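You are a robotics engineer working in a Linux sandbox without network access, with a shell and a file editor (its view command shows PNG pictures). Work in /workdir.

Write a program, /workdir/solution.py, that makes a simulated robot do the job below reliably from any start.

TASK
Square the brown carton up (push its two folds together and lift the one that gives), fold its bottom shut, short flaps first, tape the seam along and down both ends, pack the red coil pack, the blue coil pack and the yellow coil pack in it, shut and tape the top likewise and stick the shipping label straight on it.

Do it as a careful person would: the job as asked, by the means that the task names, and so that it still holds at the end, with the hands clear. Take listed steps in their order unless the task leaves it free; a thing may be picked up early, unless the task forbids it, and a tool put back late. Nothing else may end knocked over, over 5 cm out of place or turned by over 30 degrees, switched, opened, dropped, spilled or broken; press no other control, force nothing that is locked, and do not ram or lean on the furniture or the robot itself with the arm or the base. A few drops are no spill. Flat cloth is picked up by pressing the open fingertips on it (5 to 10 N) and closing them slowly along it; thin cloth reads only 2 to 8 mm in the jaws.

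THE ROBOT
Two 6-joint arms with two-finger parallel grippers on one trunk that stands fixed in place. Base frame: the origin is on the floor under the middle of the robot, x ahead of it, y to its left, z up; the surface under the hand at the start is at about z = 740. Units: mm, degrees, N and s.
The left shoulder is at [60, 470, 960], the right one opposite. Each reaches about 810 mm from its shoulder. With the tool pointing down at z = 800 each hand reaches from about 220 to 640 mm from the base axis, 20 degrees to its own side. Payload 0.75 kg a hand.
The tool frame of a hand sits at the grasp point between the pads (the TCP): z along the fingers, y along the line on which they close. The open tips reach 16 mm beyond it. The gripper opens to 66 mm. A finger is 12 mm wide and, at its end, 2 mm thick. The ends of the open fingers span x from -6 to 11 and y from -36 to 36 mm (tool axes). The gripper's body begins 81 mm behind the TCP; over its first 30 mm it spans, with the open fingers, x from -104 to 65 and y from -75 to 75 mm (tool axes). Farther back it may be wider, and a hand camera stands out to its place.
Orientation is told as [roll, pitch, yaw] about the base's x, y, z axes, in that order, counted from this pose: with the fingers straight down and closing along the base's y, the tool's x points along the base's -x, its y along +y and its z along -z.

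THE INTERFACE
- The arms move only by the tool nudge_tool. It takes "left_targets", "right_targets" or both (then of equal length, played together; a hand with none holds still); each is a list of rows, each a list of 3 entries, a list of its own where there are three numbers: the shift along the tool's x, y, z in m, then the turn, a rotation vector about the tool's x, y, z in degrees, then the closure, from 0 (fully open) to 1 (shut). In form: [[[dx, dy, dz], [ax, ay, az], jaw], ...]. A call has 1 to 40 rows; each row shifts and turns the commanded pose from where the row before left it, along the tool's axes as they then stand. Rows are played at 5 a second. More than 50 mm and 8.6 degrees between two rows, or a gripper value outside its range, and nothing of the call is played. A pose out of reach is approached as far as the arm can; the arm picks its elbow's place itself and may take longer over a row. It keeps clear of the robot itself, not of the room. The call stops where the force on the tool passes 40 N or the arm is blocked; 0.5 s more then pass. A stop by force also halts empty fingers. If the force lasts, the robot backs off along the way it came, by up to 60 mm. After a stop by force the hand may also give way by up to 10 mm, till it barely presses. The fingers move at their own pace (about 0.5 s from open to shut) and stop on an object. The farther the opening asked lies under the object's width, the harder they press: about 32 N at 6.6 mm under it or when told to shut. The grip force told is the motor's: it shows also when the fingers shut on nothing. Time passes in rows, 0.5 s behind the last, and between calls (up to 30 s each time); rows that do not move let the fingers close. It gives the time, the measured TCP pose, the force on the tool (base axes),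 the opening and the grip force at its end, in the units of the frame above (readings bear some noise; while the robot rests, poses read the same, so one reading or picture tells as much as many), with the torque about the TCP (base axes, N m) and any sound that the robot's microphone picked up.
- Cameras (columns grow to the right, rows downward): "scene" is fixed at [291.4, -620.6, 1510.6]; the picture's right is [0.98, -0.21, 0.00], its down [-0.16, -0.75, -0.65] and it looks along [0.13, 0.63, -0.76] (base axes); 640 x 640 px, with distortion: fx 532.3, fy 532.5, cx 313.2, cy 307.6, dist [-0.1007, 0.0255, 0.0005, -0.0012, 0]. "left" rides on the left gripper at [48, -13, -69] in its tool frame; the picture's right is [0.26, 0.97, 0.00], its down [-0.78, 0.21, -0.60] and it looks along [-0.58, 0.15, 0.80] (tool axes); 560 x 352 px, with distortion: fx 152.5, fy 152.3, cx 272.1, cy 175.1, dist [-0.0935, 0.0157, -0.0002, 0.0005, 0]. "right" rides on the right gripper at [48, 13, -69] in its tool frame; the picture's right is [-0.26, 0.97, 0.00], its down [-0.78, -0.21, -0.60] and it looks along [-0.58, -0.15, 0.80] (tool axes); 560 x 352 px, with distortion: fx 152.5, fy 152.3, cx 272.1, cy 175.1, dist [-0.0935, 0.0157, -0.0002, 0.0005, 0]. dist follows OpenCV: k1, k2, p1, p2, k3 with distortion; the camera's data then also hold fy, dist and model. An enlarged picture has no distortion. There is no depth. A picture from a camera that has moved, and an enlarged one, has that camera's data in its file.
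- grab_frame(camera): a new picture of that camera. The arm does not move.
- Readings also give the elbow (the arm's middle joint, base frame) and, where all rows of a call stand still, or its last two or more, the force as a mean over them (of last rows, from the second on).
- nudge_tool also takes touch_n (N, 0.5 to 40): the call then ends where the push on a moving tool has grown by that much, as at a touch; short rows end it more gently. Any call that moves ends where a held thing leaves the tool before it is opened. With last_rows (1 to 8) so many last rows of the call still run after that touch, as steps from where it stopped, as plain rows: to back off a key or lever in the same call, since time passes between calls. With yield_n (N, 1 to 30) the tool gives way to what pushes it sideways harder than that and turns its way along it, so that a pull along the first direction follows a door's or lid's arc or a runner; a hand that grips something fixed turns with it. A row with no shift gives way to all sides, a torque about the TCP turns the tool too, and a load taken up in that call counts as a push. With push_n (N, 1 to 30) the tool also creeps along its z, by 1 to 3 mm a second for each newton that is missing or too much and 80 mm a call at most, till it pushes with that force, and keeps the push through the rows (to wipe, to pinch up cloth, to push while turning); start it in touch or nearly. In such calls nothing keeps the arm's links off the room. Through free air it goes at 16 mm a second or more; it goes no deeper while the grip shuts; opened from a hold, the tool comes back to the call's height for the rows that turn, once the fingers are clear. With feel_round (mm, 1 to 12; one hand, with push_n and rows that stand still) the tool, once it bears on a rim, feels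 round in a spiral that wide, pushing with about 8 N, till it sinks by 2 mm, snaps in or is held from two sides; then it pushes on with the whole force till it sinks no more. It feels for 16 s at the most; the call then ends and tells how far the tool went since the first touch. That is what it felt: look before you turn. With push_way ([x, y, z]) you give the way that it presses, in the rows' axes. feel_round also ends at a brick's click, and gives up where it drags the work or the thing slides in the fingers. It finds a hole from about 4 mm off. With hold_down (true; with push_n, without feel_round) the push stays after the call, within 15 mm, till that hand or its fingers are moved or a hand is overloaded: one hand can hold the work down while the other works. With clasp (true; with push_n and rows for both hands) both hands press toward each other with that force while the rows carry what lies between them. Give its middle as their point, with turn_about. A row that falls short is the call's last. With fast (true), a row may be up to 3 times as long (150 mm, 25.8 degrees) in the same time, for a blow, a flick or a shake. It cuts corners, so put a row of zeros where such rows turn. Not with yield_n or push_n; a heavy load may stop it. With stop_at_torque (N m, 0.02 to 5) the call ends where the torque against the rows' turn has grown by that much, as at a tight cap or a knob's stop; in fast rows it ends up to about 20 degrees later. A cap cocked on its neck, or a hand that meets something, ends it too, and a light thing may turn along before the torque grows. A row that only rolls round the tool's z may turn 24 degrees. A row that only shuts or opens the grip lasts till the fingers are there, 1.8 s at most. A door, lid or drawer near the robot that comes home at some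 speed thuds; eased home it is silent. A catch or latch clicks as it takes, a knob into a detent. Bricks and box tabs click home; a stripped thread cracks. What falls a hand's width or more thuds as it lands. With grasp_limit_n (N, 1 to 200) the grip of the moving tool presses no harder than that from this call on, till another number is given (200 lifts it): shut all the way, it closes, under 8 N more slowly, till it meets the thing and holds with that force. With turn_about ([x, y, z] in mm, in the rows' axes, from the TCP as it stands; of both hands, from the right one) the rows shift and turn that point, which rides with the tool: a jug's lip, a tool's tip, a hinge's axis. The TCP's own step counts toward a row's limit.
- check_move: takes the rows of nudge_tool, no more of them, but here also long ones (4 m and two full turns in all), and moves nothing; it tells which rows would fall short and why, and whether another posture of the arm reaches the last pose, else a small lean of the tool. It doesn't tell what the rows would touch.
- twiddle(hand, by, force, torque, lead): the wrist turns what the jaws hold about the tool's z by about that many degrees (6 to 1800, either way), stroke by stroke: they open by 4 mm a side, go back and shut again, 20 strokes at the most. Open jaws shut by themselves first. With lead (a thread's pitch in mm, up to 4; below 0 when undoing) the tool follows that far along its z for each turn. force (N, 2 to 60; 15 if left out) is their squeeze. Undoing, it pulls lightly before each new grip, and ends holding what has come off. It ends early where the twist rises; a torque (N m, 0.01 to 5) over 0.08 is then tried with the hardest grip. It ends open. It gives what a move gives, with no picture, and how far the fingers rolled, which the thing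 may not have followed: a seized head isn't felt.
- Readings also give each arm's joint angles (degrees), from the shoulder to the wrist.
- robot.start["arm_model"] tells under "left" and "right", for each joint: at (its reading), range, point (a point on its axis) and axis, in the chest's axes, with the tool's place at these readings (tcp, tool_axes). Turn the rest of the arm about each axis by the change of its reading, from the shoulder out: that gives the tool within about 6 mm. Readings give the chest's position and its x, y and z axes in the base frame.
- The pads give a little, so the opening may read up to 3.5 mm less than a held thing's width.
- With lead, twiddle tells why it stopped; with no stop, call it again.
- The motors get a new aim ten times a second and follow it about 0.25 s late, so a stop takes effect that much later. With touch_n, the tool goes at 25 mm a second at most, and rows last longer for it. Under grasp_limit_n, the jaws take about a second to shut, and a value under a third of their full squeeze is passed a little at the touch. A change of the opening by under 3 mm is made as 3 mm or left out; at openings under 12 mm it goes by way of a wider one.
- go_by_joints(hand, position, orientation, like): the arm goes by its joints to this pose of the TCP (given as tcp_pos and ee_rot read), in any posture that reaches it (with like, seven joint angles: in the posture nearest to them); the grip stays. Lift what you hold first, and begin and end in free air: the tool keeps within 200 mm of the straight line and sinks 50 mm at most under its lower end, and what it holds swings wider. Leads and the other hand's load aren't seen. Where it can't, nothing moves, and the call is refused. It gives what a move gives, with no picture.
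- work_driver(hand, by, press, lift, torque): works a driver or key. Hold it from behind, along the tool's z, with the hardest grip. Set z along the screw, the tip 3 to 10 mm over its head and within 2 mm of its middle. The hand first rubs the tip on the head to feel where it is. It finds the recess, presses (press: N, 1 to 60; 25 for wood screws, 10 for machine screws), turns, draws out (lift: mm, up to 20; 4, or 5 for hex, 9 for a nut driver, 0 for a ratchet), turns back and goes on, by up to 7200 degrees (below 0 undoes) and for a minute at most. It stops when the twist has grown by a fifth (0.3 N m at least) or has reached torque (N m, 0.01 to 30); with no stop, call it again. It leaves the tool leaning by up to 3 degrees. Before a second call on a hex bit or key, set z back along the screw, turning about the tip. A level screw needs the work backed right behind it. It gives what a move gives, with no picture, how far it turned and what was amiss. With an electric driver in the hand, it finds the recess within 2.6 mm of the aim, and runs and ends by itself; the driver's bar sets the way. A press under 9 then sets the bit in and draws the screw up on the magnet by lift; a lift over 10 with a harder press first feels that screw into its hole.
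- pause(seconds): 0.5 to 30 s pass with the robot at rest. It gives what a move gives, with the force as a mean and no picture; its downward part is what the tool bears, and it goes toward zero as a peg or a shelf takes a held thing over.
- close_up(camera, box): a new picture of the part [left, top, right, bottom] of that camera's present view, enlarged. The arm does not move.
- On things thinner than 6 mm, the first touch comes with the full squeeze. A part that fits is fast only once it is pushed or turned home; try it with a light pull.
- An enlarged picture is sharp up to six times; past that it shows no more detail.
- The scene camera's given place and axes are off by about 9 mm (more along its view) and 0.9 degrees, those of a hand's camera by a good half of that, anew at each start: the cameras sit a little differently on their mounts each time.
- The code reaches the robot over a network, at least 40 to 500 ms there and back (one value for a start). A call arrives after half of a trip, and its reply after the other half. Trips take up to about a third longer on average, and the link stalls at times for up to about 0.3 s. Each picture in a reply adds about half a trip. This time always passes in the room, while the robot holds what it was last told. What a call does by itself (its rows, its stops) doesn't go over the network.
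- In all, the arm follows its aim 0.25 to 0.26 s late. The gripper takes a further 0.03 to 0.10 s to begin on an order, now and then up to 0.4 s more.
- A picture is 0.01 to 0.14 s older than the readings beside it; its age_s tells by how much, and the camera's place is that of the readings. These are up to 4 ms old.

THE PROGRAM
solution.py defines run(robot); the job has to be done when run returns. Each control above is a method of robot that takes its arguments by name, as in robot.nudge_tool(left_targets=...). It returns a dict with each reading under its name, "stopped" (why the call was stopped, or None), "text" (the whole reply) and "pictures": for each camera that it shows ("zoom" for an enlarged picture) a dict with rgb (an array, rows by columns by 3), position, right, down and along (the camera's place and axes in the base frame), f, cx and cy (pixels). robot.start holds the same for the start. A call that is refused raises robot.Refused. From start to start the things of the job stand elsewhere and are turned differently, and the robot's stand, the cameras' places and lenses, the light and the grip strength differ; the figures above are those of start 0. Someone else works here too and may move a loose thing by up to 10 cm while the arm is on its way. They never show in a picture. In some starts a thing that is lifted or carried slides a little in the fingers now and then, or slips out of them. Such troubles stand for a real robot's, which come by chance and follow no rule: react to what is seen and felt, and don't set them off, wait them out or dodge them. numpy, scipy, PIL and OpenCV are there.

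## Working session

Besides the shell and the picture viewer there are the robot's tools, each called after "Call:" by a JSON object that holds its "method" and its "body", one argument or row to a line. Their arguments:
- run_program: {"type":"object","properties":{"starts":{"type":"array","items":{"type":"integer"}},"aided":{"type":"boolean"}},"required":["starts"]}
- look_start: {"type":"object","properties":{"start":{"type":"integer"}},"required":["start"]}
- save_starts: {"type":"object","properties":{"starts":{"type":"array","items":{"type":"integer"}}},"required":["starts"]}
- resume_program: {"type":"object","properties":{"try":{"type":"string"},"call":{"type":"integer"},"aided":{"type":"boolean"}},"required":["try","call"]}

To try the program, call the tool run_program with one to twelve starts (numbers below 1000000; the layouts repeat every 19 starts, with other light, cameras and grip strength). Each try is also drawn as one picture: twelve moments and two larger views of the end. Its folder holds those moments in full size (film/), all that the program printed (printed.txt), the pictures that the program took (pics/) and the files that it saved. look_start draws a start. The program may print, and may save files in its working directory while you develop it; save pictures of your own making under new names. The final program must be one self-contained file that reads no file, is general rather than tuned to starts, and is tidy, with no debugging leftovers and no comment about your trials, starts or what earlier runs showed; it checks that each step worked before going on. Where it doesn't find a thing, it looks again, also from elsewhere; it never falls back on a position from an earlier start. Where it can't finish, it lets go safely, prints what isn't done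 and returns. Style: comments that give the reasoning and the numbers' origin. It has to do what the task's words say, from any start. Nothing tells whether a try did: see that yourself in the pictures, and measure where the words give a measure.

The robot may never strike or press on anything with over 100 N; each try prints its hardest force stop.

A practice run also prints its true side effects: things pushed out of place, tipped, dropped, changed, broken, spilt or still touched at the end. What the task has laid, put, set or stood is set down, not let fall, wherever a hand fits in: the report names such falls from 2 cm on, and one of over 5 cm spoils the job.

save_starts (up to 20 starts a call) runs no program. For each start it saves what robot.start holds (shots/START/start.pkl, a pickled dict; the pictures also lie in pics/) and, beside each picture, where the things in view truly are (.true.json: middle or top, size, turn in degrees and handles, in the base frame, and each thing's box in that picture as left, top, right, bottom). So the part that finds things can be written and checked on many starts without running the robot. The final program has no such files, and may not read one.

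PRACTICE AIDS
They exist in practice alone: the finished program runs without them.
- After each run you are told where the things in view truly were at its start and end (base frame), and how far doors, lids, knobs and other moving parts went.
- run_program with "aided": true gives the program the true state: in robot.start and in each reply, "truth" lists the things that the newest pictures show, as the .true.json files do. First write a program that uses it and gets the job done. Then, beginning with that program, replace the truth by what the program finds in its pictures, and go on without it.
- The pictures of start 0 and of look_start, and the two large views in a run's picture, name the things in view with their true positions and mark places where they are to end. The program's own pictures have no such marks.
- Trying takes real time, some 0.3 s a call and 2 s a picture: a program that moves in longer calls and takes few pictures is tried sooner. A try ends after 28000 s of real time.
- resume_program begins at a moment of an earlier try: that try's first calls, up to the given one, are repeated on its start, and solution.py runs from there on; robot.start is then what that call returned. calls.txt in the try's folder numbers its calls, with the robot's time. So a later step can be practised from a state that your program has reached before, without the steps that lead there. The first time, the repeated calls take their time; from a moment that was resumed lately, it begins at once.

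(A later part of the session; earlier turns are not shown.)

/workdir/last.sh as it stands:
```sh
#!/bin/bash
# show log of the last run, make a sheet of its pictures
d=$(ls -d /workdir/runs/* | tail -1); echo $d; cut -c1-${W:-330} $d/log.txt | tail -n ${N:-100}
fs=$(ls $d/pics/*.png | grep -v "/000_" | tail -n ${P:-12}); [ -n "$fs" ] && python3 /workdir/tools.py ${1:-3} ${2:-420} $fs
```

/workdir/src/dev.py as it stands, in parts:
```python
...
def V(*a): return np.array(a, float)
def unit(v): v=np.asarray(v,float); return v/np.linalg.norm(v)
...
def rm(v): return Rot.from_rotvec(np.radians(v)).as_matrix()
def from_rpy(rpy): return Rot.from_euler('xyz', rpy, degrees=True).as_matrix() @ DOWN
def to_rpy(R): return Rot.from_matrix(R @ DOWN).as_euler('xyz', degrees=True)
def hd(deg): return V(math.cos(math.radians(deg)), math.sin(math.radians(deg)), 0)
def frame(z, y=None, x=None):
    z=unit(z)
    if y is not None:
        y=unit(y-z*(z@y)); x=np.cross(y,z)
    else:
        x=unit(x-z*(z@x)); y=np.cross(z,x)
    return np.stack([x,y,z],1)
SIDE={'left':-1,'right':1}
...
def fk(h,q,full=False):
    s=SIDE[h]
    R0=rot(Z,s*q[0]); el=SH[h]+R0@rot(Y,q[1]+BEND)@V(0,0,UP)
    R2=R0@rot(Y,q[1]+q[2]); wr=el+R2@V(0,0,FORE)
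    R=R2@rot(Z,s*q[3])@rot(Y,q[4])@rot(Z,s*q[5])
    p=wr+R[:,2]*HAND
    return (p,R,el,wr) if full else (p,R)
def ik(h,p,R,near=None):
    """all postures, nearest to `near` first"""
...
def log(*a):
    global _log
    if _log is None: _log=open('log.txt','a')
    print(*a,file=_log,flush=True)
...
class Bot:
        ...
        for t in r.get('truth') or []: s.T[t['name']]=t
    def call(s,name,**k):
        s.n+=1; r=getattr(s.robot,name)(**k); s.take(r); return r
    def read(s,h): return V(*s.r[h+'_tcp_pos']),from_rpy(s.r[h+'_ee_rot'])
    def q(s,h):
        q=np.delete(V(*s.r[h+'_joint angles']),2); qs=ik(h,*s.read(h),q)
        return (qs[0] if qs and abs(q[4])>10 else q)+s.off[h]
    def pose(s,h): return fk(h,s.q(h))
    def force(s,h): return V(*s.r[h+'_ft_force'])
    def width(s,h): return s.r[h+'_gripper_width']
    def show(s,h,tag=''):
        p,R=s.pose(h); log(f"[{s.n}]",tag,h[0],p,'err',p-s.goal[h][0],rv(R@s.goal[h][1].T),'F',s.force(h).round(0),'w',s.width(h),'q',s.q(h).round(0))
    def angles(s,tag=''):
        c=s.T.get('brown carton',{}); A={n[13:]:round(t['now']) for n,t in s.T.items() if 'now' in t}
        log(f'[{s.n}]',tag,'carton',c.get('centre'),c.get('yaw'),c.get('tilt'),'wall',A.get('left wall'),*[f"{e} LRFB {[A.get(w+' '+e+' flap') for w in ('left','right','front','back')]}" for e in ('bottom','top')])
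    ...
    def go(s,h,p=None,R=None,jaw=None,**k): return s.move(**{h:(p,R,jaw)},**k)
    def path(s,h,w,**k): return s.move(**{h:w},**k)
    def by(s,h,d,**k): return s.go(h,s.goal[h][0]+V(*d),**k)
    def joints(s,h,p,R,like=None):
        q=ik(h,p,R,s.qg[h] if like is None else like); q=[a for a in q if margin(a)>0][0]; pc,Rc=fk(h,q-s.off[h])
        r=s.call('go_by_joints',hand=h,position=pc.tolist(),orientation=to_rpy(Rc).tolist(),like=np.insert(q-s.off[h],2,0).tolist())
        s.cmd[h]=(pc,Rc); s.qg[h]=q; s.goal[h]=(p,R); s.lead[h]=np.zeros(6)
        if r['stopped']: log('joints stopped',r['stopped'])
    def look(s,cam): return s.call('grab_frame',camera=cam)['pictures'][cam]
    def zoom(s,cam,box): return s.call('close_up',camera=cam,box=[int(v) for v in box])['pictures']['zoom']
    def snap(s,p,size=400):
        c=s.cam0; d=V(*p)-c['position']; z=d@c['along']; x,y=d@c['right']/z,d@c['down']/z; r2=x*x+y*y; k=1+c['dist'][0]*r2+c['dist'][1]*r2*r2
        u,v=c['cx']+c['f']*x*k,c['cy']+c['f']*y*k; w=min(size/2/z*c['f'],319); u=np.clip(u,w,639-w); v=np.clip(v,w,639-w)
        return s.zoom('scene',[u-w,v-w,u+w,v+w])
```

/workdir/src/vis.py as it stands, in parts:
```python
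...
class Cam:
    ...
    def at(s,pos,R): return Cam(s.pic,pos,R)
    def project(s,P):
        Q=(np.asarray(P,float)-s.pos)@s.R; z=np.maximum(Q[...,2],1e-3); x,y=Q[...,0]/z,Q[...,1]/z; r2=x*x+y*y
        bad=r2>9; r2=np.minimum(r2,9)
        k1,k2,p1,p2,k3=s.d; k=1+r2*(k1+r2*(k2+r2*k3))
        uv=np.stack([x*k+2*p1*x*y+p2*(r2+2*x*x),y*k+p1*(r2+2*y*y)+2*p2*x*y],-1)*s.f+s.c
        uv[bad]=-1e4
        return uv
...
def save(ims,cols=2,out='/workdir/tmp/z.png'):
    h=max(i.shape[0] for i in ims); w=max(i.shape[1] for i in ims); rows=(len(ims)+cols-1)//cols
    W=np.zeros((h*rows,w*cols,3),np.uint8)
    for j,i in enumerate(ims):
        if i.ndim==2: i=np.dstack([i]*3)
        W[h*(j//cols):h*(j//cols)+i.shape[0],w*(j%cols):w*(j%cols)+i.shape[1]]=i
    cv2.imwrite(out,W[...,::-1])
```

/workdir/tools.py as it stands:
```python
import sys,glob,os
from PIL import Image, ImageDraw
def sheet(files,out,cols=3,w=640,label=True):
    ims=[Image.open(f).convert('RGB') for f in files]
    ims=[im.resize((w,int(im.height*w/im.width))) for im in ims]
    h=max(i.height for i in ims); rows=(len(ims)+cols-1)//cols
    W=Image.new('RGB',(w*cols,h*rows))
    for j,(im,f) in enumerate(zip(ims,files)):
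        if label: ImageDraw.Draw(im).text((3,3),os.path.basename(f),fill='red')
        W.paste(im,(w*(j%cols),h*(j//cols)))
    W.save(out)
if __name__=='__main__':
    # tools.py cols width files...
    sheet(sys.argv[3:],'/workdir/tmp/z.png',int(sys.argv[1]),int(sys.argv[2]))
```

```bash
cd /workdir && cat >> src/vis.py <<'E'
CAL={(5,'left'):(V(-11.36,1.6,6.45,-.19,-.39,-.05),V(.47,.13,-.3,-1.47,.38,1.18)),(5,'right'):(V(-4.39,-.31,4.73,-.22,-.84,-3.19),V(-.65,-.03,.22,1.84,-.89,-2.5)),
     (15,'left'):(V(-6.16,4.14,3.35,.04,-.3,1.1),V(-.29,-.11,.07,1.35,-.43,-3.3)),(15,'right'):(V(4.59,-.2,-3.41,-.52,.21,.07),V(.43,.21,-.3,-.28,-.4,-1.05))}
def truecam(pic,h,r,start=5):
    p=V(*r[h+'_tcp_pos']); R=from_rpy(r[h+'_ee_rot']); q=ik(h,p,R,np.delete(V(*r[h+'_joint angles']),2))[0]; cam=Cam(pic); m,off=CAL[start,h]
    p1,R1=fk(h,q+off); return cam.at(p1+R1@(R.T@(cam.pos-p)+m[:3]),R1@rm(m[3:])@R.T@cam.R)
def rect(cam,O,a,b,ra,rb,res=0.5,grid=20):
    A=np.arange(ra[0],ra[1],res); B=np.arange(rb[1],rb[0],-res); P=O+A[None,:,None]*a+B[:,None,None]*b
    uv=cam.project(P).astype(np.float32); im=cv2.remap(cam.rgb,uv[...,0],uv[...,1],cv2.INTER_CUBIC)
    if grid:
        for x in range(int(math.ceil(ra[0]/grid))*grid,int(ra[1]),grid):
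            i=int((x-ra[0])/res); im[::3,i]=(255,255,0); cv2.putText(im,str(x),(i+1,10),0,0.33,(255,255,255))
        for y in range(int(math.ceil((rb[0]+1)/grid))*grid,int(rb[1]),grid):
            j=int((rb[1]-y)/res); im[j,::3]=(255,255,0); cv2.putText(im,str(y),(1,j-1),0,0.33,(255,255,255))
    return im
E
cat > tmp/a.py <<'E'
import sys; sys.path.insert(0,'/workdir/src')
from vis import *
pics,g=pickle.load(open('runs/011_start5/gun.pkl','rb'))
u=hd(g['yaw']); v=np.cross(Z,u); G=V(*g['centre'])
ims=[]
for i,z,k in ((4,795,1),(0,795,1),(4,742,1),(1,742,1),(1,787,0),(2,787,1)):
    pic,zm,q,r=pics[i]; cam=truecam(zm if k else pic,'right',r); print(cam.pos)
    ims.append(rect(cam,V(G[0],G[1],z),u,v,(-170,190),(-70,80),0.45))
save(ims,2)
E
python3 tmp/a.py
```

```text
[ 371.6 -691.   943.8]
[ 312.4 -652.2  956.5]
[ 371.6 -691.   943.8]
[ 315.4 -583.6  959.7]
[ 315.5 -583.7  959.8]
[ 316.1 -492.   962.6]
```

View /workdir/tmp/z.png

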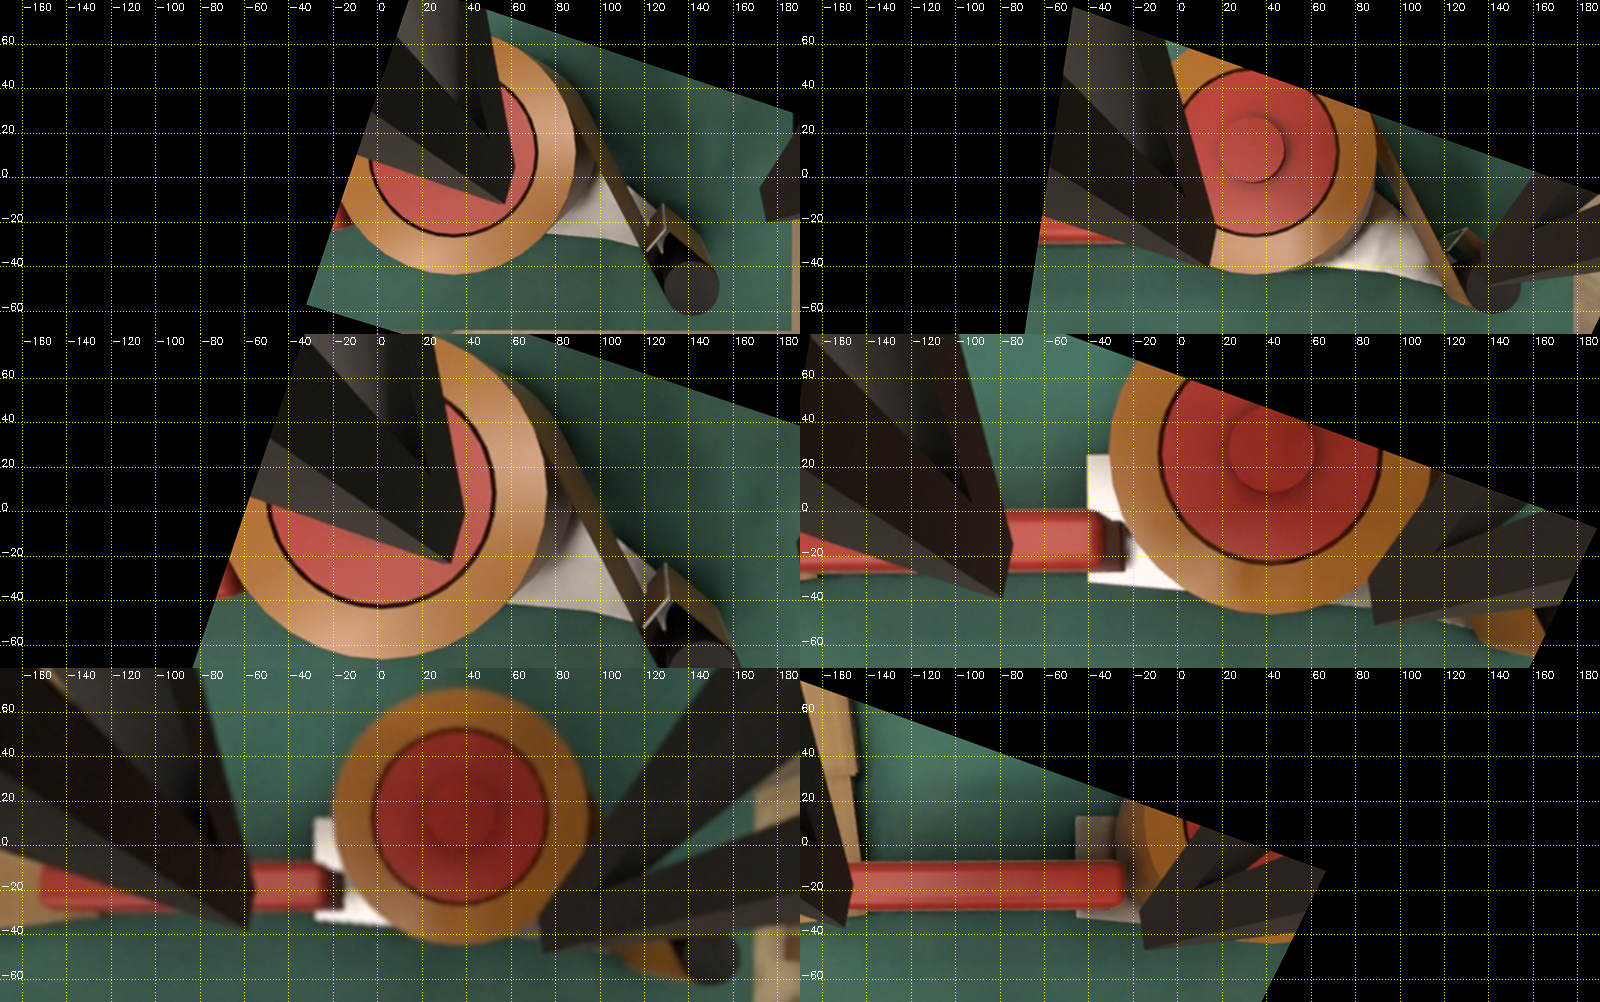

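```bash
cd /workdir
cat >> src/dev.py <<'E'
    def gun(s,h='right',tag=''):
        g=s.T['red tape gun']; p,R=s.pose(h); c=V(*g['centre']); hp=V(*g['handles'][0])
        log(f'[{s.n}]',tag,'gun',c,g['yaw'],g['tilt'],'in tool: centre',R.T@(c-p),'handle',R.T@(hp-p),'w',s.width(h),s.r[h+'_finger_force'],'F',s.force(h).round(0),{k:v for k,v in g.items() if k not in('name','centre','yaw','tilt','size','handles','box','foot_top_z')})
    def aim(s,h,campos,target,xhint):
        a=unit(V(-.58,-.15*SIDE[h],.8)); R=frame(unit(target-campos),x=xhint)@frame(a,x=X).T
        return campos-R@V(48,13*SIDE[h],-69),R
E
cat > solution.py <<'E'
import sys; sys.path.insert(0,'/workdir/src')
from dev import *
def run(robot):
    b=Bot(robot,start=5)
    R=frame(-Z,x=-X)
    b.go('right',V(380,-450,1000),R); b.look('right')
    g=b.T['red tape gun']
    u=hd(g['yaw']); v=np.cross(Z,u); G=V(*g['centre'])
    R=frame(-Z,x=u); P=G-38*u-18*v-Z*5
    b.go('right',P+Z*80,R,0.3); b.go('right',P,step=15); b.show('right'); b.look('right')
    b.go('right',jaw=1,settle=4); b.look('right'); b.gun(); b.save('grip')
    for i in range(4):
        b.by('right',Z*25,step=8); b.look('right'); b.gun()
    b.call('pause',seconds=5); b.look('right'); b.gun()
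    b.snap(P+Z*60,500)
    b.save('up')
E
```

```text
(no output)
```

Call:
{"method": "run_program", "body": {
  "starts": [5],
  "aided": true
}}

```text
start 5: the program ran to its end; ended at 23 s after 18 calls; force stops 0; side effects: order gun is still touched; picture: runs/012_start5/film.png
truly, at the start (base frame, mm): brown carton middle [412.0, -144.0, 742.0], turned -83.0 degrees; red coil pack middle [423.0, 302.0, 766.0], turned -88.0 degrees; brown carton inside top [368.0, -150.0, 819.0], turned -83.0 degrees; blue coil pack middle [425.0, 214.0, 766.0], turned -90.0 degrees; yellow coil pack middle [426.0, 126.0, 766.0], turned -87.0 degrees; shipping label middle [619.0, -307.0, 815.0], turned -84.0 degrees; grey pack tray middle [425.0, 214.0, 747.0], turned -89.0 degrees; brown carton front bottom flap middle [324.0, -156.0, 742.0], turned to 0.0 degrees (shut 90.0, open 0.0); brown carton left bottom flap middle [324.0, -121.0, 749.0], turned to 0.0 degrees (shut 90.0, open 0.0); brown carton left wall middle [408.0, -110.0, 749.0], turned to 2.0 degrees (shut 90.0, open 0.0); brown carton back bottom flap middle [344.0, -305.0, 751.0], turned to 0.2 degrees (shut 90.0, open 0.0); brown carton back wall middle [432.0, -293.0, 751.0], turned to 178.0 degrees (shut 90.0, open 0.0); blue work shirt middle [625.0, 288.0, 784.0], its own corners (two of the hem, then the upper outer ends) [[533.0, 280.0, 743.0], [636.0, 306.0, 742.0], [545.0, 164.0, 752.0], [558.0, 347.0, 741.0]], the middle of its top edge [734.0, 257.0, 745.0], 12% lying open; brown carton right wall middle [436.0, -328.0, 744.0], turned to 2.0 degrees (shut 90.0, open 0.0); brown carton left top flap middle [492.0, -99.0, 749.0], turned to 0.0 degrees (shut 90.0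, open 0.0); brown carton front top flap middle [501.0, -133.0, 742.0], turned to 0.0 degrees (shut 90.0, open 0.0)
truly, at the end (base frame, mm): brown carton middle [412.0, -144.0, 742.0], turned -83.0 degrees; red coil pack middle [423.0, 302.0, 766.0], turned -88.0 degrees; brown carton inside top [368.0, -150.0, 818.0], turned -83.0 degrees; blue coil pack middle [425.0, 214.0, 766.0], turned -90.0 degrees; yellow coil pack middle [426.0, 126.0, 766.0], turned -87.0 degrees; shipping label middle [619.0, -307.0, 815.0], turned -84.0 degrees; red tape gun middle [347.0, -572.0, 844.0], turned -90.0 degrees; brown carton right bottom flap middle [352.0, -339.0, 744.0], turned to -0.0 degrees (shut 90.0, open 0.0); grey pack tray middle [425.0, 214.0, 747.0], turned -89.0 degrees; brown carton back bottom flap middle [344.0, -305.0, 751.0], turned to 0.3 degrees (shut 90.0, open 0.0); brown carton back wall middle [432.0, -293.0, 751.0], turned to 178.0 degrees (shut 90.0, open 0.0); brown carton right top flap middle [520.0, -317.0, 744.0], turned to -0.0 degrees (shut 90.0, open 0.0); grey work shirt middle [638.0, -621.0, 786.0], its own corners (two of the hem, then the upper outer ends) [[733.0, -662.0, 742.0], [704.0, -645.0, 741.0], [735.0, -581.0, 770.0], [733.0, -594.0, 744.0]], the middle of its top edge [580.0, -599.0, 820.0], 12% lying open; brown carton back top flap middle [520.0, -282.0, 751.0], turned to 0.0 degrees (shut 90.0, open 0.0); blue work shirt middle [625.0, 288.0, 784.0], its own corners (two of the hem, then the upper outer ends) [[533.0, 280.0, 743.0], [636.0, 306.0, 742.0], [545.0, 164.0, 752.0], [558.0, 347.0, 741.0]], the middle of its top edge [734.0, 257.0, 745.0], 12% lying open; brown carton left wall middle [408.0, -110.0, 748.0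], turned to 2.0 degrees (shut 90.0, open 0.0)
truly, parts that move: brown carton front bottom flap turns from 90 (shut) to 0 (open) degrees: 0 at the start, 0 to 0 on the way, 0 at the end; brown carton left bottom flap turns from 90 (shut) to 0 (open) degrees: 0 at the start, 0 to 0 on the way, 0 at the end; brown carton left wall turns from 90 (shut) to 0 (open) degrees: 2 at the start, 2 to 2 on the way, 2 at the end; brown carton back bottom flap turns from 90 (shut) to 0 (open) degrees: 0.2 at the start, 0.2 to 0.3 on the way, 0.3 at the end; brown carton back wall turns from 90 (shut) to 0 (open) degrees: 178 at the start, 178 to 178 on the way, 178 at the end; brown carton right wall turns from 90 (shut) to 0 (open) degrees: 2 at the start, 2 to 2 on the way, 2 at the end; brown carton left top flap turns from 90 (shut) to 0 (open) degrees: 0 at the start, 0 to 0 on the way, 0 at the end; brown carton front top flap turns from 90 (shut) to 0 (open) degrees: 0 at the start, 0 to 0 on the way, 0 at the end
```

```bash
cd /workdir && P=6 ./last.sh 3 500
```

```text
/workdir/runs/012_start5
[4]  r [ 332.1 -524.6  762.5] err [-0.9  3.4 -1.5] [0.6 0.  0.5] F [ 4. -1.  5.] w 46.0 q [ -12.   17.  137.    1.   27. -103.]
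[7]  gun [ 349. -566.  769.] -88.0 0 in tool: centre [ 41.5 -16.4  -7.7] handle [-51.7   2.6  -6.5] w 21.8 26.8 F [ 4. -1.  7.] {}
## checkpoint grip call 7
[9]  gun [ 344. -568.  787.] -90.0 7 in tool: centre [ 44.5 -15.2  -3.5] handle [-48.8   2.1 -13.6] w 21.8 27.1 F [ -2.   1. -14.] {}
[11]  gun [ 346. -569.  805.] -90.0 15 in tool: centre [ 45.  -15.5   2.9] handle [-45.5   1.4 -20.3] w 21.8 27.2 F [ -0.   1. -15.] {}
[13]  gun [ 347. -571.  825.] -90.0 24 in tool: centre [ 46.  -15.9   8.2] handle [-39.8   1.3 -26.9] w 21.8 27.5 F [  1.   0. -13.] {}
[15]  gun [ 346. -571.  843.] -90.0 33 in tool: centre [ 45.6 -15.7  15.4] handle [-33.4   1.7 -33.9] w 21.8 26.8 F [  0.   1. -14.] {}
[17]  gun [ 347. -572.  844.] -90.0 33 in tool: centre [ 46.  -15.5  16.3] handle [-32.8   2.  -34.3] w 21.8 27.6 F [  3.  -0. -10.] {}
## checkpoint up call 18
```

View /workdir/tmp/z.png

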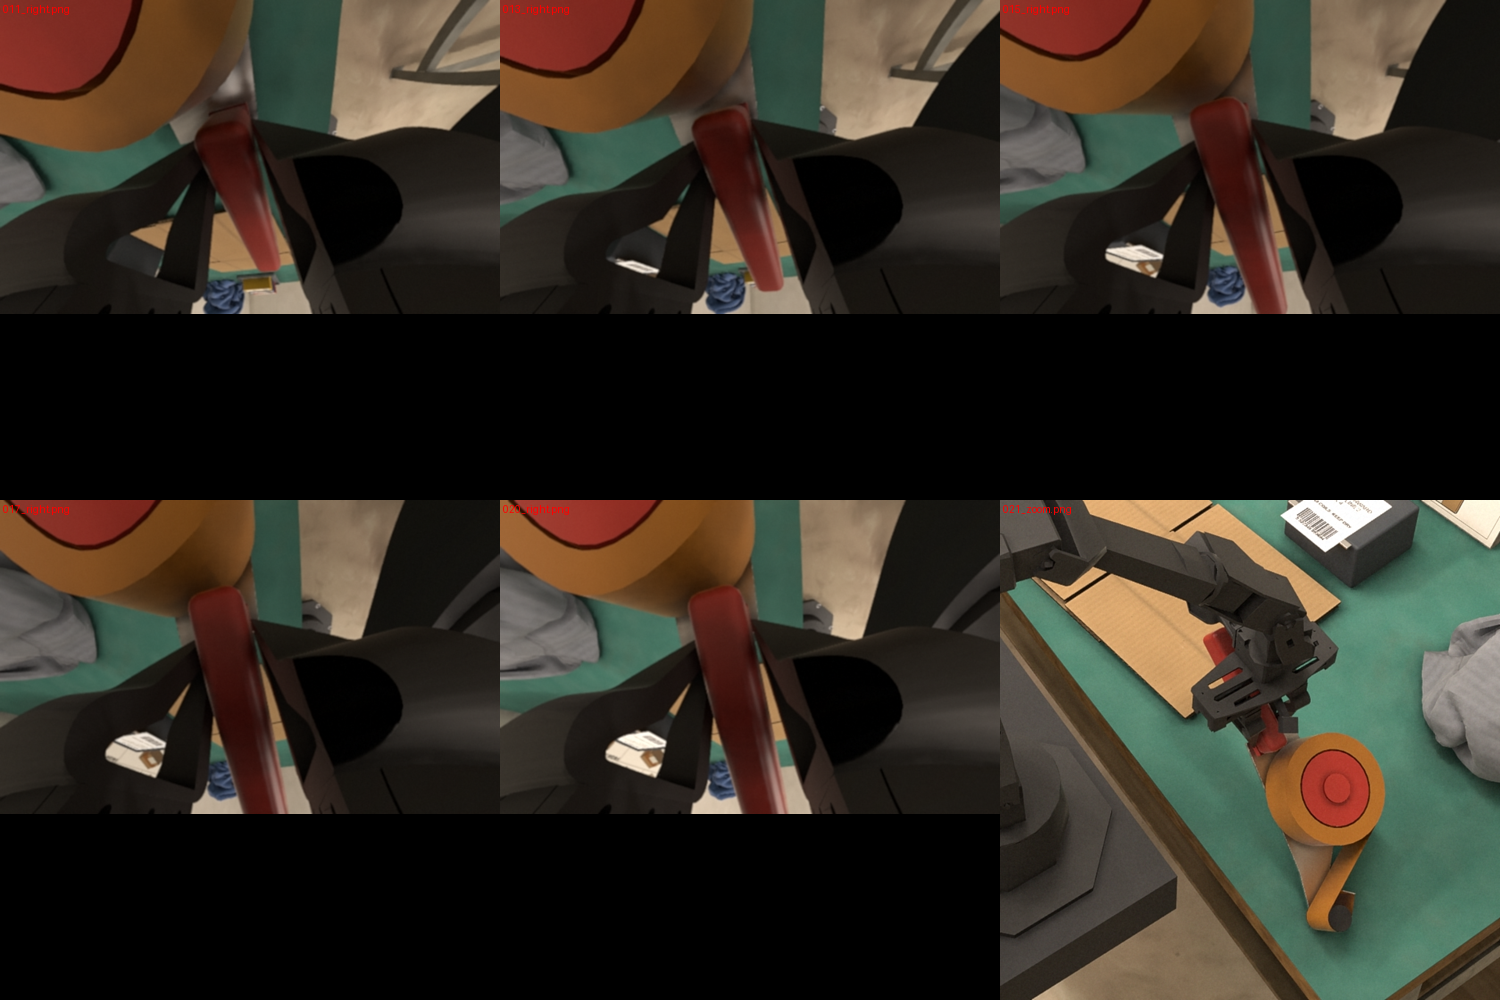

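```bash
cd /workdir && cat > solution.py <<'E'
import sys; sys.path.insert(0,'/workdir/src')
from dev import *
def run(robot):
    b=Bot(robot,'/workdir/runs/012_start5/state_up.pkl')
    for i in range(4):
        b.by('right',Z*20,step=8); b.look('right'); b.gun()
    P=b.goal['right'][0]
    b.snap(P,400)
    b.by('right',V(60,200,60),step=15); b.look('right'); b.gun(); P=b.goal['right'][0]
    b.snap(P,400)
    p,R=b.aim('left',P+V(0,260,0),P+V(0,0,-20),Z)
    try: b.go('left',p,R); b.look('left')
    except RuntimeError: pass
    b.call('pause',seconds=20); b.look('right'); b.gun()
    b.save('up2')
E
```

```text
(no output)
```

Call:
{"method": "resume_program", "body": {
  "try": "012_start5",
  "call": 18,
  "aided": true
}}

```text
start 5: the program ran to its end; ended at 59 s after 16 calls; force stops 0; side effects: order gun is still touched; picture: runs/013_start5/film.png
truly, at the start (base frame, mm): brown carton middle [412.0, -144.0, 742.0], turned -83.0 degrees; red coil pack middle [423.0, 302.0, 766.0], turned -88.0 degrees; brown carton inside top [368.0, -150.0, 819.0], turned -83.0 degrees; blue coil pack middle [425.0, 214.0, 766.0], turned -90.0 degrees; yellow coil pack middle [426.0, 126.0, 766.0], turned -87.0 degrees; shipping label middle [619.0, -307.0, 815.0], turned -84.0 degrees; grey pack tray middle [425.0, 214.0, 747.0], turned -89.0 degrees; brown carton front bottom flap middle [324.0, -156.0, 742.0], turned to 0.0 degrees (shut 90.0, open 0.0); brown carton left bottom flap middle [324.0, -121.0, 749.0], turned to 0.0 degrees (shut 90.0, open 0.0); brown carton left wall middle [408.0, -110.0, 749.0], turned to 2.0 degrees (shut 90.0, open 0.0); brown carton back bottom flap middle [344.0, -305.0, 751.0], turned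 to 0.2 degrees (shut 90.0, open 0.0); brown carton back wall middle [432.0, -293.0, 751.0], turned to 178.0 degrees (shut 90.0, open 0.0); blue work shirt middle [625.0, 288.0, 784.0], its own corners (two of the hem, then the upper outer ends) [[533.0, 280.0, 743.0], [636.0, 306.0, 742.0], [545.0, 164.0, 752.0], [558.0, 347.0, 741.0]], the middle of its top edge [734.0, 257.0, 745.0], 12% lying open; brown carton right wall middle [436.0, -328.0, 744.0], turned to 2.0 degrees (shut 90.0, open 0.0); brown carton left top flap middle [492.0, -99.0, 749.0], turned to 0.0 degrees (shut 90.0, open 0.0); brown carton front top flap middle [501.0, -133.0, 742.0], turned to 0.0 degrees (shut 90.0, open 0.0)
truly, at the end (base frame, mm): brown carton middle [412.0, -144.0, 742.0], turned -83.0 degrees; red coil pack middle [423.0, 302.0, 766.0], turned -88.0 degrees; brown carton inside top [368.0, -150.0, 818.0], turned -83.0 degrees; blue coil pack middle [425.0, 214.0, 766.0], turned -90.0 degrees; yellow coil pack middle [426.0, 126.0, 766.0], turned -87.0 degrees; shipping label middle [619.0, -307.0, 815.0], turned -84.0 degrees; red tape gun middle [409.0, -372.0, 973.0], turned -91.0 degrees; brown carton left wall middle [408.0, -110.0, 748.0], turned to 2.0 degrees (shut 90.0, open 0.0); brown carton left bottom flap middle [324.0, -121.0, 748.0], turned to 0.0 degrees (shut 90.0, open 0.0); brown carton back wall middle [432.0, -293.0, 751.0], turned to 178.0 degrees (shut 90.0, open 0.0); brown carton back bottom flap middle [344.0, -305.0, 751.0], turned to 0.3 degrees (shut 90.0, open 0.0); brown carton front bottom flap middle [324.0, -156.0, 742.0], turned to 0.0 degrees (shut 90.0, open 0.0); brown carton right bottom flap middle [352.0, -339.0, 744.0], turned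 to -0.0 degrees (shut 90.0, open 0.0); brown carton right wall middle [436.0, -328.0, 744.0], turned to 2.0 degrees (shut 90.0, open 0.0); brown carton left top flap middle [492.0, -99.0, 748.0], turned to 0.0 degrees (shut 90.0, open 0.0); brown carton front top flap middle [501.0, -133.0, 742.0], turned to -0.0 degrees (shut 90.0, open 0.0)
truly, parts that move: brown carton front bottom flap turns from 90 (shut) to 0 (open) degrees: 0 at the start, 0 to 0 on the way, 0 at the end; brown carton left bottom flap turns from 90 (shut) to 0 (open) degrees: 0 at the start, 0 to 0 on the way, 0 at the end; brown carton left wall turns from 90 (shut) to 0 (open) degrees: 2 at the start, 2 to 2 on the way, 2 at the end; brown carton back bottom flap turns from 90 (shut) to 0 (open) degrees: 0.2 at the start, 0.2 to 0.3 on the way, 0.3 at the end; brown carton back wall turns from 90 (shut) to 0 (open) degrees: 178 at the start, 178 to 178 on the way, 178 at the end; brown carton right wall turns from 90 (shut) to 0 (open) degrees: 2 at the start, 2 to 2 on the way, 2 at the end; brown carton left top flap turns from 90 (shut) to 0 (open) degrees: 0 at the start, 0 to 0 on the way, 0 at the end; brown carton front top flap turns from 90 (shut) to 0 (open) degrees: 0 at the start, 0 to 0 on the way, -0 at the end
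```

```bash
cd /workdir && P=6 ./last.sh 3 500
```

```text
/workdir/runs/013_start5
resumed /workdir/runs/012_start5/state_up.pkl 18
[20]  gun [ 346. -571.  857.] -90.0 41 in tool: centre [ 45.6 -15.6  21. ] handle [-26.6   2.1 -39.4] w 21.8 27.1 F [  1.   0. -13.] {}
[22]  gun [ 346. -570.  877.] -90.0 41 in tool: centre [ 45.  -15.4  21. ] handle [-26.3   1.9 -39.4] w 21.8 26.8 F [  1.   1. -13.] {}
[24]  gun [ 346. -572.  896.] -90.0 42 in tool: centre [ 45.5 -15.5  21.7] handle [-25.9   1.7 -39.7] w 21.8 26.8 F [  2.   1. -13.] {}
[26]  gun [ 346. -572.  916.] -90.0 42 in tool: centre [ 45.9 -15.6  22.1] handle [-25.4   1.4 -39.4] w 21.8 26.8 F [  2.  -0. -12.] {}
[29]  gun [ 407. -374.  973.] -91.0 46 in tool: centre [ 44.  -15.2  25.9] handle [-20.9   2.1 -41.9] w 21.8 27.5 F [-11.  -5.  -8.] {}
[34]  gun [ 409. -372.  973.] -91.0 47 in tool: centre [ 44.1 -15.1  26.2] handle [-20.8   2.2 -41.5] w 21.8 27.6 F [-3. -1. -4.] {}
## checkpoint up2 call 34
```

View /workdir/tmp/z.png

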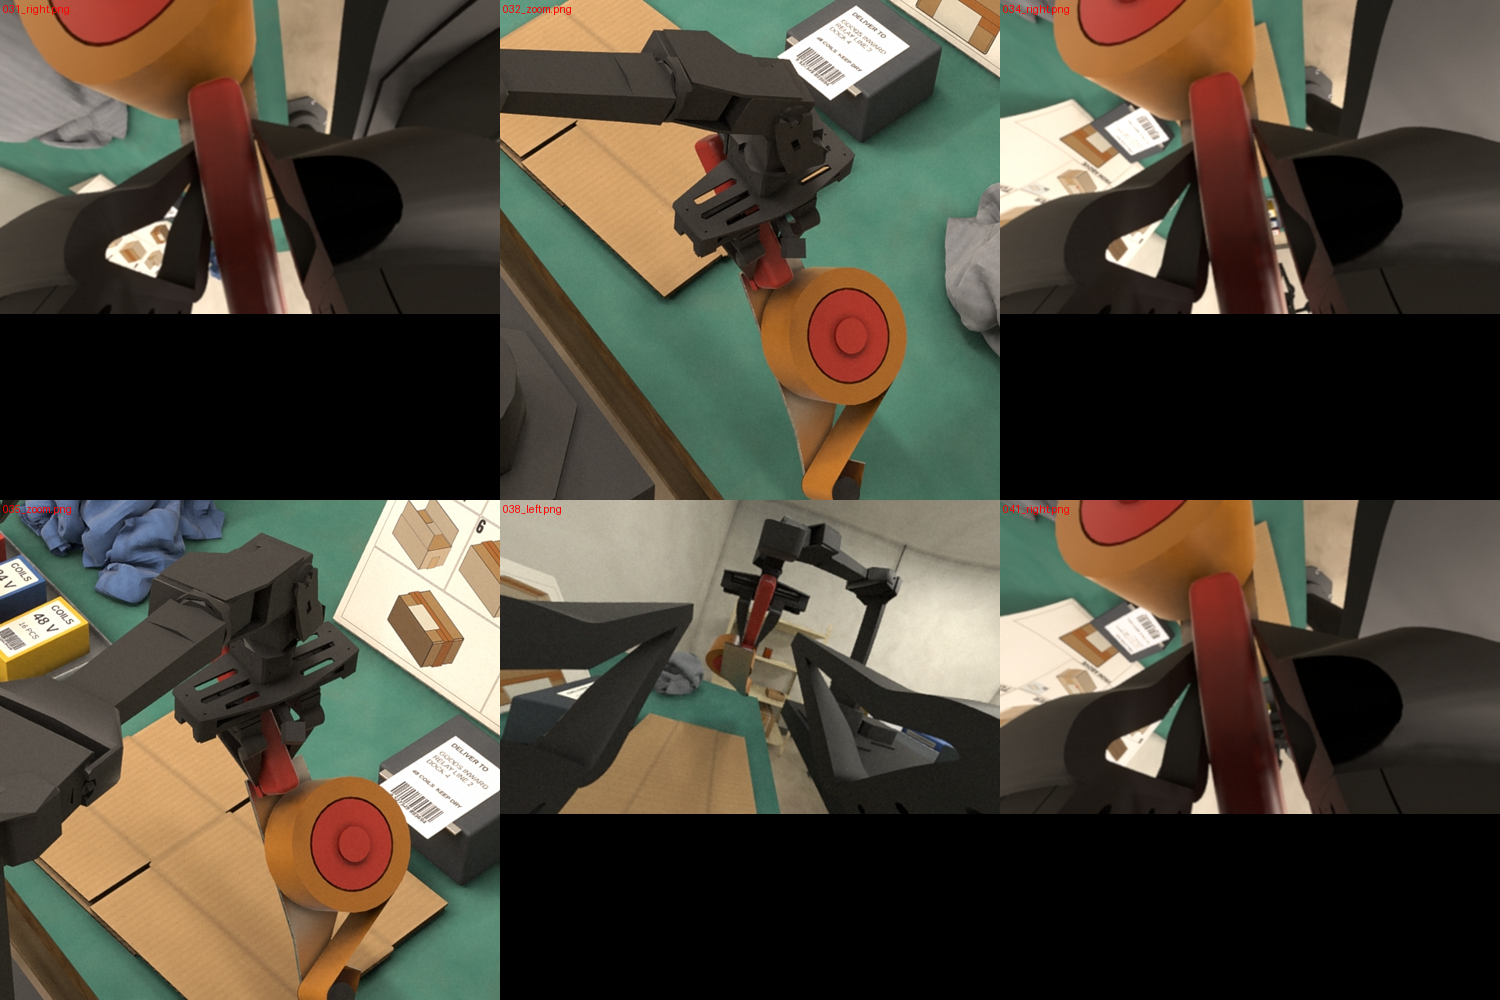

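```bash
cd /workdir && cat >> src/dev.py <<'E'
def gun_axes(d,lean):
    w=np.cross(Z,d); l=math.radians(lean); u=-Z*math.cos(l)+d*math.sin(l); return np.stack([u,np.cross(w,u),w],1)
def hold(phi,c):
    f=math.radians(phi); u=V(math.cos(f),0,math.sin(f)); w=V(math.sin(f),0,-math.cos(f)); G=np.stack([u,np.cross(w,u),w],1)
    return G,V(*c)+G@V(141,-50,0)
def gun_pose(H,roller,d,lean):
    R=gun_axes(d,lean)@H[0].T; return roller-R@H[1],R
E
cat > solution.py <<'E'
import sys; sys.path.insert(0,'/workdir/src')
from dev import *
def run(robot):
    b=Bot(robot,'/workdir/runs/013_start5/state_up2.pkl')
    H=hold(47,(44,-15.2,26)); d=hd(150)
    S=V(490,-330,752+12.5)
    p,R=b.aim('left',V(560,-80,880),V(450,-300,790),Z); b.go('left',p,R)
    p,R=gun_pose(H,S+Z*60,d,0)
    b.joints('right',p,R); b.look('right'); b.gun(); b.look('left'); b.snap(S+Z*130,500)
    b.save('above')
    b.go('right',*gun_pose(H,S+Z*10,d,0),step=10);b.look('right'); b.gun(); b.show('right')
    for dz in (0,-5,-10):
        b.go('right',*gun_pose(H,S+Z*dz,d,0),step=3); b.look('right'); b.gun(); b.show('right'); b.angles()
    b.zoom('left',[170,90,380,220])
    for k in (20,40,80,120):
        b.go('right',*gun_pose(H,S-Z*10+d*k,d,0),step=5); b.look('right'); b.gun(); b.show('right'); b.angles()
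    b.look('left'); b.snap(S+Z*30+d*60,300)
    log(list(b.T))
    b.save('laid')
E
```

```text
(no output)
```

Call:
{"method": "resume_program", "body": {
  "try": "013_start5",
  "call": 34,
  "aided": true
}}

```text
start 5: the program crashed; ended at 59 s after 0 calls; force stops 0; side effects: order gun is still touched; picture: runs/014_start5/film.png
truly, at the start (base frame, mm): brown carton middle [412.0, -144.0, 742.0], turned -83.0 degrees; red coil pack middle [423.0, 302.0, 766.0], turned -88.0 degrees; brown carton inside top [368.0, -150.0, 819.0], turned -83.0 degrees; blue coil pack middle [425.0, 214.0, 766.0], turned -90.0 degrees; yellow coil pack middle [426.0, 126.0, 766.0], turned -87.0 degrees; shipping label middle [619.0, -307.0, 815.0], turned -84.0 degrees; grey pack tray middle [425.0, 214.0, 747.0], turned -89.0 degrees; brown carton front bottom flap middle [324.0, -156.0, 742.0], turned to 0.0 degrees (shut 90.0, open 0.0); brown carton left bottom flap middle [324.0, -121.0, 749.0], turned to 0.0 degrees (shut 90.0, open 0.0); brown carton left wall middle [408.0, -110.0, 749.0], turned to 2.0 degrees (shut 90.0, open 0.0); brown carton back bottom flap middle [344.0, -305.0, 751.0], turned to 0.2 degrees (shut 90.0, open 0.0); brown carton back wall middle [432.0, -293.0, 751.0], turned to 178.0 degrees (shut 90.0, open 0.0); blue work shirt middle [625.0, 288.0, 784.0], its own corners (two of the hem, then the upper outer ends) [[533.0, 280.0, 743.0], [636.0, 306.0, 742.0], [545.0, 164.0, 752.0], [558.0, 347.0, 741.0]], the middle of its top edge [734.0, 257.0, 745.0], 12% lying open; brown carton right wall middle [436.0, -328.0, 744.0], turned to 2.0 degrees (shut 90.0, open 0.0); brown carton left top flap middle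 [492.0, -99.0, 749.0], turned to 0.0 degrees (shut 90.0, open 0.0); brown carton front top flap middle [501.0, -133.0, 742.0], turned to 0.0 degrees (shut 90.0, open 0.0)
truly, at the end (base frame, mm): brown carton middle [412.0, -144.0, 742.0], turned -83.0 degrees; red coil pack middle [423.0, 302.0, 766.0], turned -88.0 degrees; brown carton inside top [368.0, -150.0, 818.0], turned -83.0 degrees; blue coil pack middle [425.0, 214.0, 766.0], turned -90.0 degrees; yellow coil pack middle [426.0, 126.0, 766.0], turned -87.0 degrees; shipping label middle [619.0, -307.0, 815.0], turned -84.0 degrees; red tape gun middle [409.0, -373.0, 978.0], turned -91.0 degrees; brown carton left wall middle [408.0, -110.0, 748.0], turned to 2.0 degrees (shut 90.0, open 0.0); brown carton left bottom flap middle [324.0, -121.0, 748.0], turned to 0.0 degrees (shut 90.0, open 0.0); brown carton back wall middle [432.0, -293.0, 751.0], turned to 178.0 degrees (shut 90.0, open 0.0); brown carton back bottom flap middle [344.0, -305.0, 751.0], turned to 0.3 degrees (shut 90.0, open 0.0); brown carton front bottom flap middle [324.0, -156.0, 742.0], turned to 0.0 degrees (shut 90.0, open 0.0); brown carton right bottom flap middle [352.0, -339.0, 744.0], turned to -0.0 degrees (shut 90.0, open 0.0); brown carton left top flap middle [492.0, -99.0, 748.0], turned to 0.0 degrees (shut 90.0, open 0.0); brown carton front top flap middle [501.0, -133.0, 742.0], turned to -0.0 degrees (shut 90.0, open 0.0); brown carton back top flap middle [520.0, -282.0, 751.0], turned to 0.0 degrees (shut 90.0, open 0.0)
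truly, parts that move: brown carton front bottom flap turns from 90 (shut) to 0 (open) degrees: 0 at the start, 0 to 0 on the way, 0 at the end; brown carton left bottom flap turns from 90 (shut) to 0 (open) degrees: 0 at the start, 0 to 0 on the way, 0 at the end; brown carton left wall turns from 90 (shut) to 0 (open) degrees: 2 at the start, 2 to 2 on the way, 2 at the end; brown carton back bottom flap turns from 90 (shut) to 0 (open) degrees: 0.2 at the start, 0.2 to 0.3 on the way, 0.3 at the end; brown carton back wall turns from 90 (shut) to 0 (open) degrees: 178 at the start, 178 to 178 on the way, 178 at the end; brown carton right wall turns from 90 (shut) to 0 (open) degrees: 2 at the start, 2 to 2 on the way, 2 at the end; brown carton left top flap turns from 90 (shut) to 0 (open) degrees: 0 at the start, 0 to 0 on the way, 0 at the end; brown carton front top flap turns from 90 (shut) to 0 (open) degrees: 0 at the start, 0 to 0 on the way, -0 at the end
Traceback (most recent call last):
  File "solution.py", line 7, in run
    p,R=b.aim('left',V(560,-80,880),V(450,-300,790),Z); b.go('left',p,R)
                                                        ~~~~^^^^^^^^^^^^
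  File "/workdir/src/dev.py", line 127, in go
    def go(s,h,p=None,R=None,jaw=None,**k): return s.move(**{h:(p,R,jaw)},**k)
                                                   ~~~~~~^^^^^^^^^^^^^^^^^^^^^
  File "/workdir/src/dev.py", line 111, in move
    log('!! ik trouble',h,k,N,p,q,qs[0] if qs else None); raise RuntimeError('ik')
                                                          ^^^^^^^^^^^^^^^^^^^^^^^^
RuntimeError: ik
```

```bash
cd /workdir && cat > last.sh <<'E'
#!/bin/bash
# show log of the last run, make a sheet of its pictures (G = grep pattern on names)
d=$(ls -d /workdir/runs/* | tail -1); echo $d; cut -c1-${W:-330} $d/log.txt | tail -n ${N:-100}; tail -n 5 $d/printed.txt
fs=$(ls $d/pics/*.png | grep -v "/000_" | grep -E "${G:-.}" | tail -n ${P:-12}); [ -n "$fs" ] && python3 /workdir/tools.py ${1:-3} ${2:-420} $fs
E
G="left|zoom" P=5 ./last.sh 3 500
```

```text
/workdir/runs/014_start5
resumed /workdir/runs/013_start5/state_up2.pkl 34
!! ik trouble left 1 7 [ 430.4 -152.6  957.2] [ 53.9  64.6  55.8 152.8  64.6  31.9] [ 51.1  70.5  46.4 144.7  62.9  39.6]
                                                   ~~~~~~^^^^^^^^^^^^^^^^^^^^^
  File "/workdir/src/dev.py", line 111, in move
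    log('!! ik trouble',h,k,N,p,q,qs[0] if qs else None); raise RuntimeError('ik')
                                                          ^^^^^^^^^^^^^^^^^^^^^^^^
RuntimeError: ik
```

View /workdir/tmp/z.png

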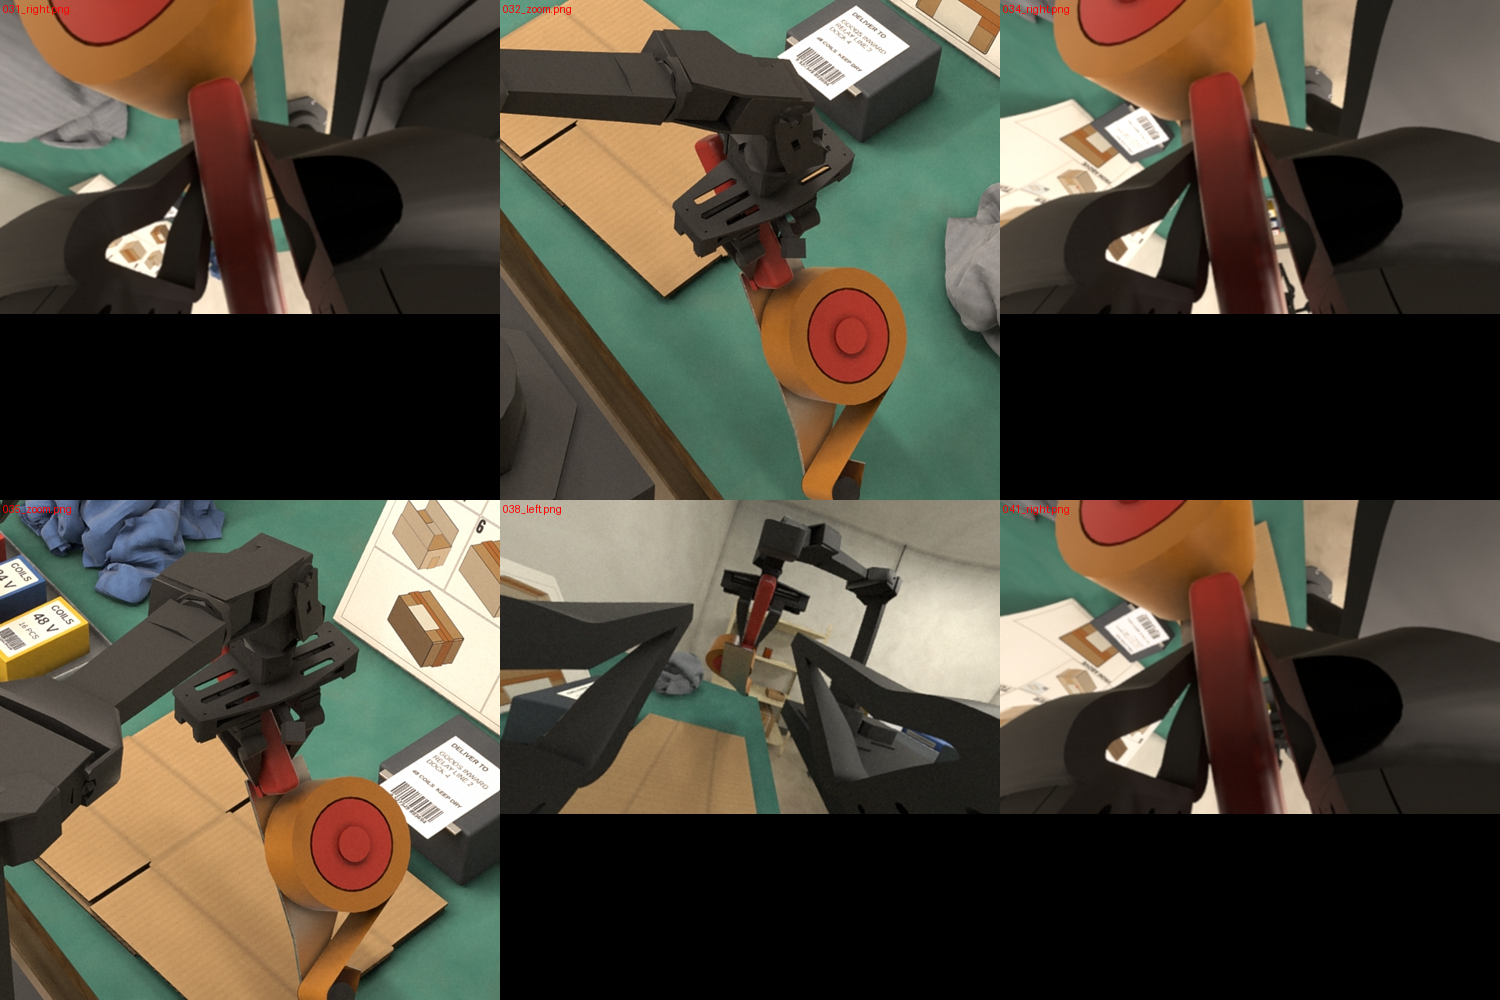

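```bash
cd /workdir && python3 - <<'E'
s=open('src/dev.py').read()
s=s.replace("""    def call(s,name,**k):
        s.n+=1;""","""    def call(s,name,**k):
        if getattr(s.robot,'dry',0):
            s.n+=1
            for h in SIDE:
                s.r[h+'_tcp_pos']=s.cmd[h][0]; s.r[h+'_ee_rot']=to_rpy(s.cmd[h][1]); s.r[h+'_joint angles']=np.insert(s.qg[h],2,0)
            return {'text':'','stopped':None,'pictures':{c:None for c in ('left','right','scene','zoom')}}
        s.n+=1;""")
open('src/dev.py','w').write(s)
E
cat > dry.py <<'E'
import sys,os,pickle,runpy,json,glob
sys.path.insert(0,'/workdir/src'); os.chdir('/workdir/tmp')
if os.path.exists('log.txt'): os.remove('log.txt')
import dev
class R: dry=1; start={}
if len(sys.argv)>1:
    R.start=pickle.load(open(f'/workdir/shots/{sys.argv[1]}/start.pkl','rb')); R.start['truth']=[]
    for f in glob.glob(f'/workdir/shots/{sys.argv[1]}/pics/*.true.json'):
        d=json.load(open(f)); R.start['truth']+=d if isinstance(d,list) else d['things']
    if sys.argv[1]=='5': R.start['truth'].append({'name':'red tape gun','centre':[351,-566,769],'yaw':-90,'tilt':0,'handles':[[333,-473,769]]})
try: runpy.run_path('/workdir/solution.py')['run'](R()); print('dry ok')
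except Exception as e:
    import traceback; print([l.strip() for l in traceback.format_exc().split('\n') if 'solution.py' in l],repr(e)); os.system('tail -n 1 log.txt'); sys.exit(1)
E
sed -i "s/p,R=b.aim('left',V(560,-80,880),V(450,-300,790),Z); b.go('left',p,R)/R=tilt(hd(-75),65); b.joints('left',V(470,-90,850),R@rot(Z,0))/" solution.py && python3 dry.py
```

```text
dry ok
```

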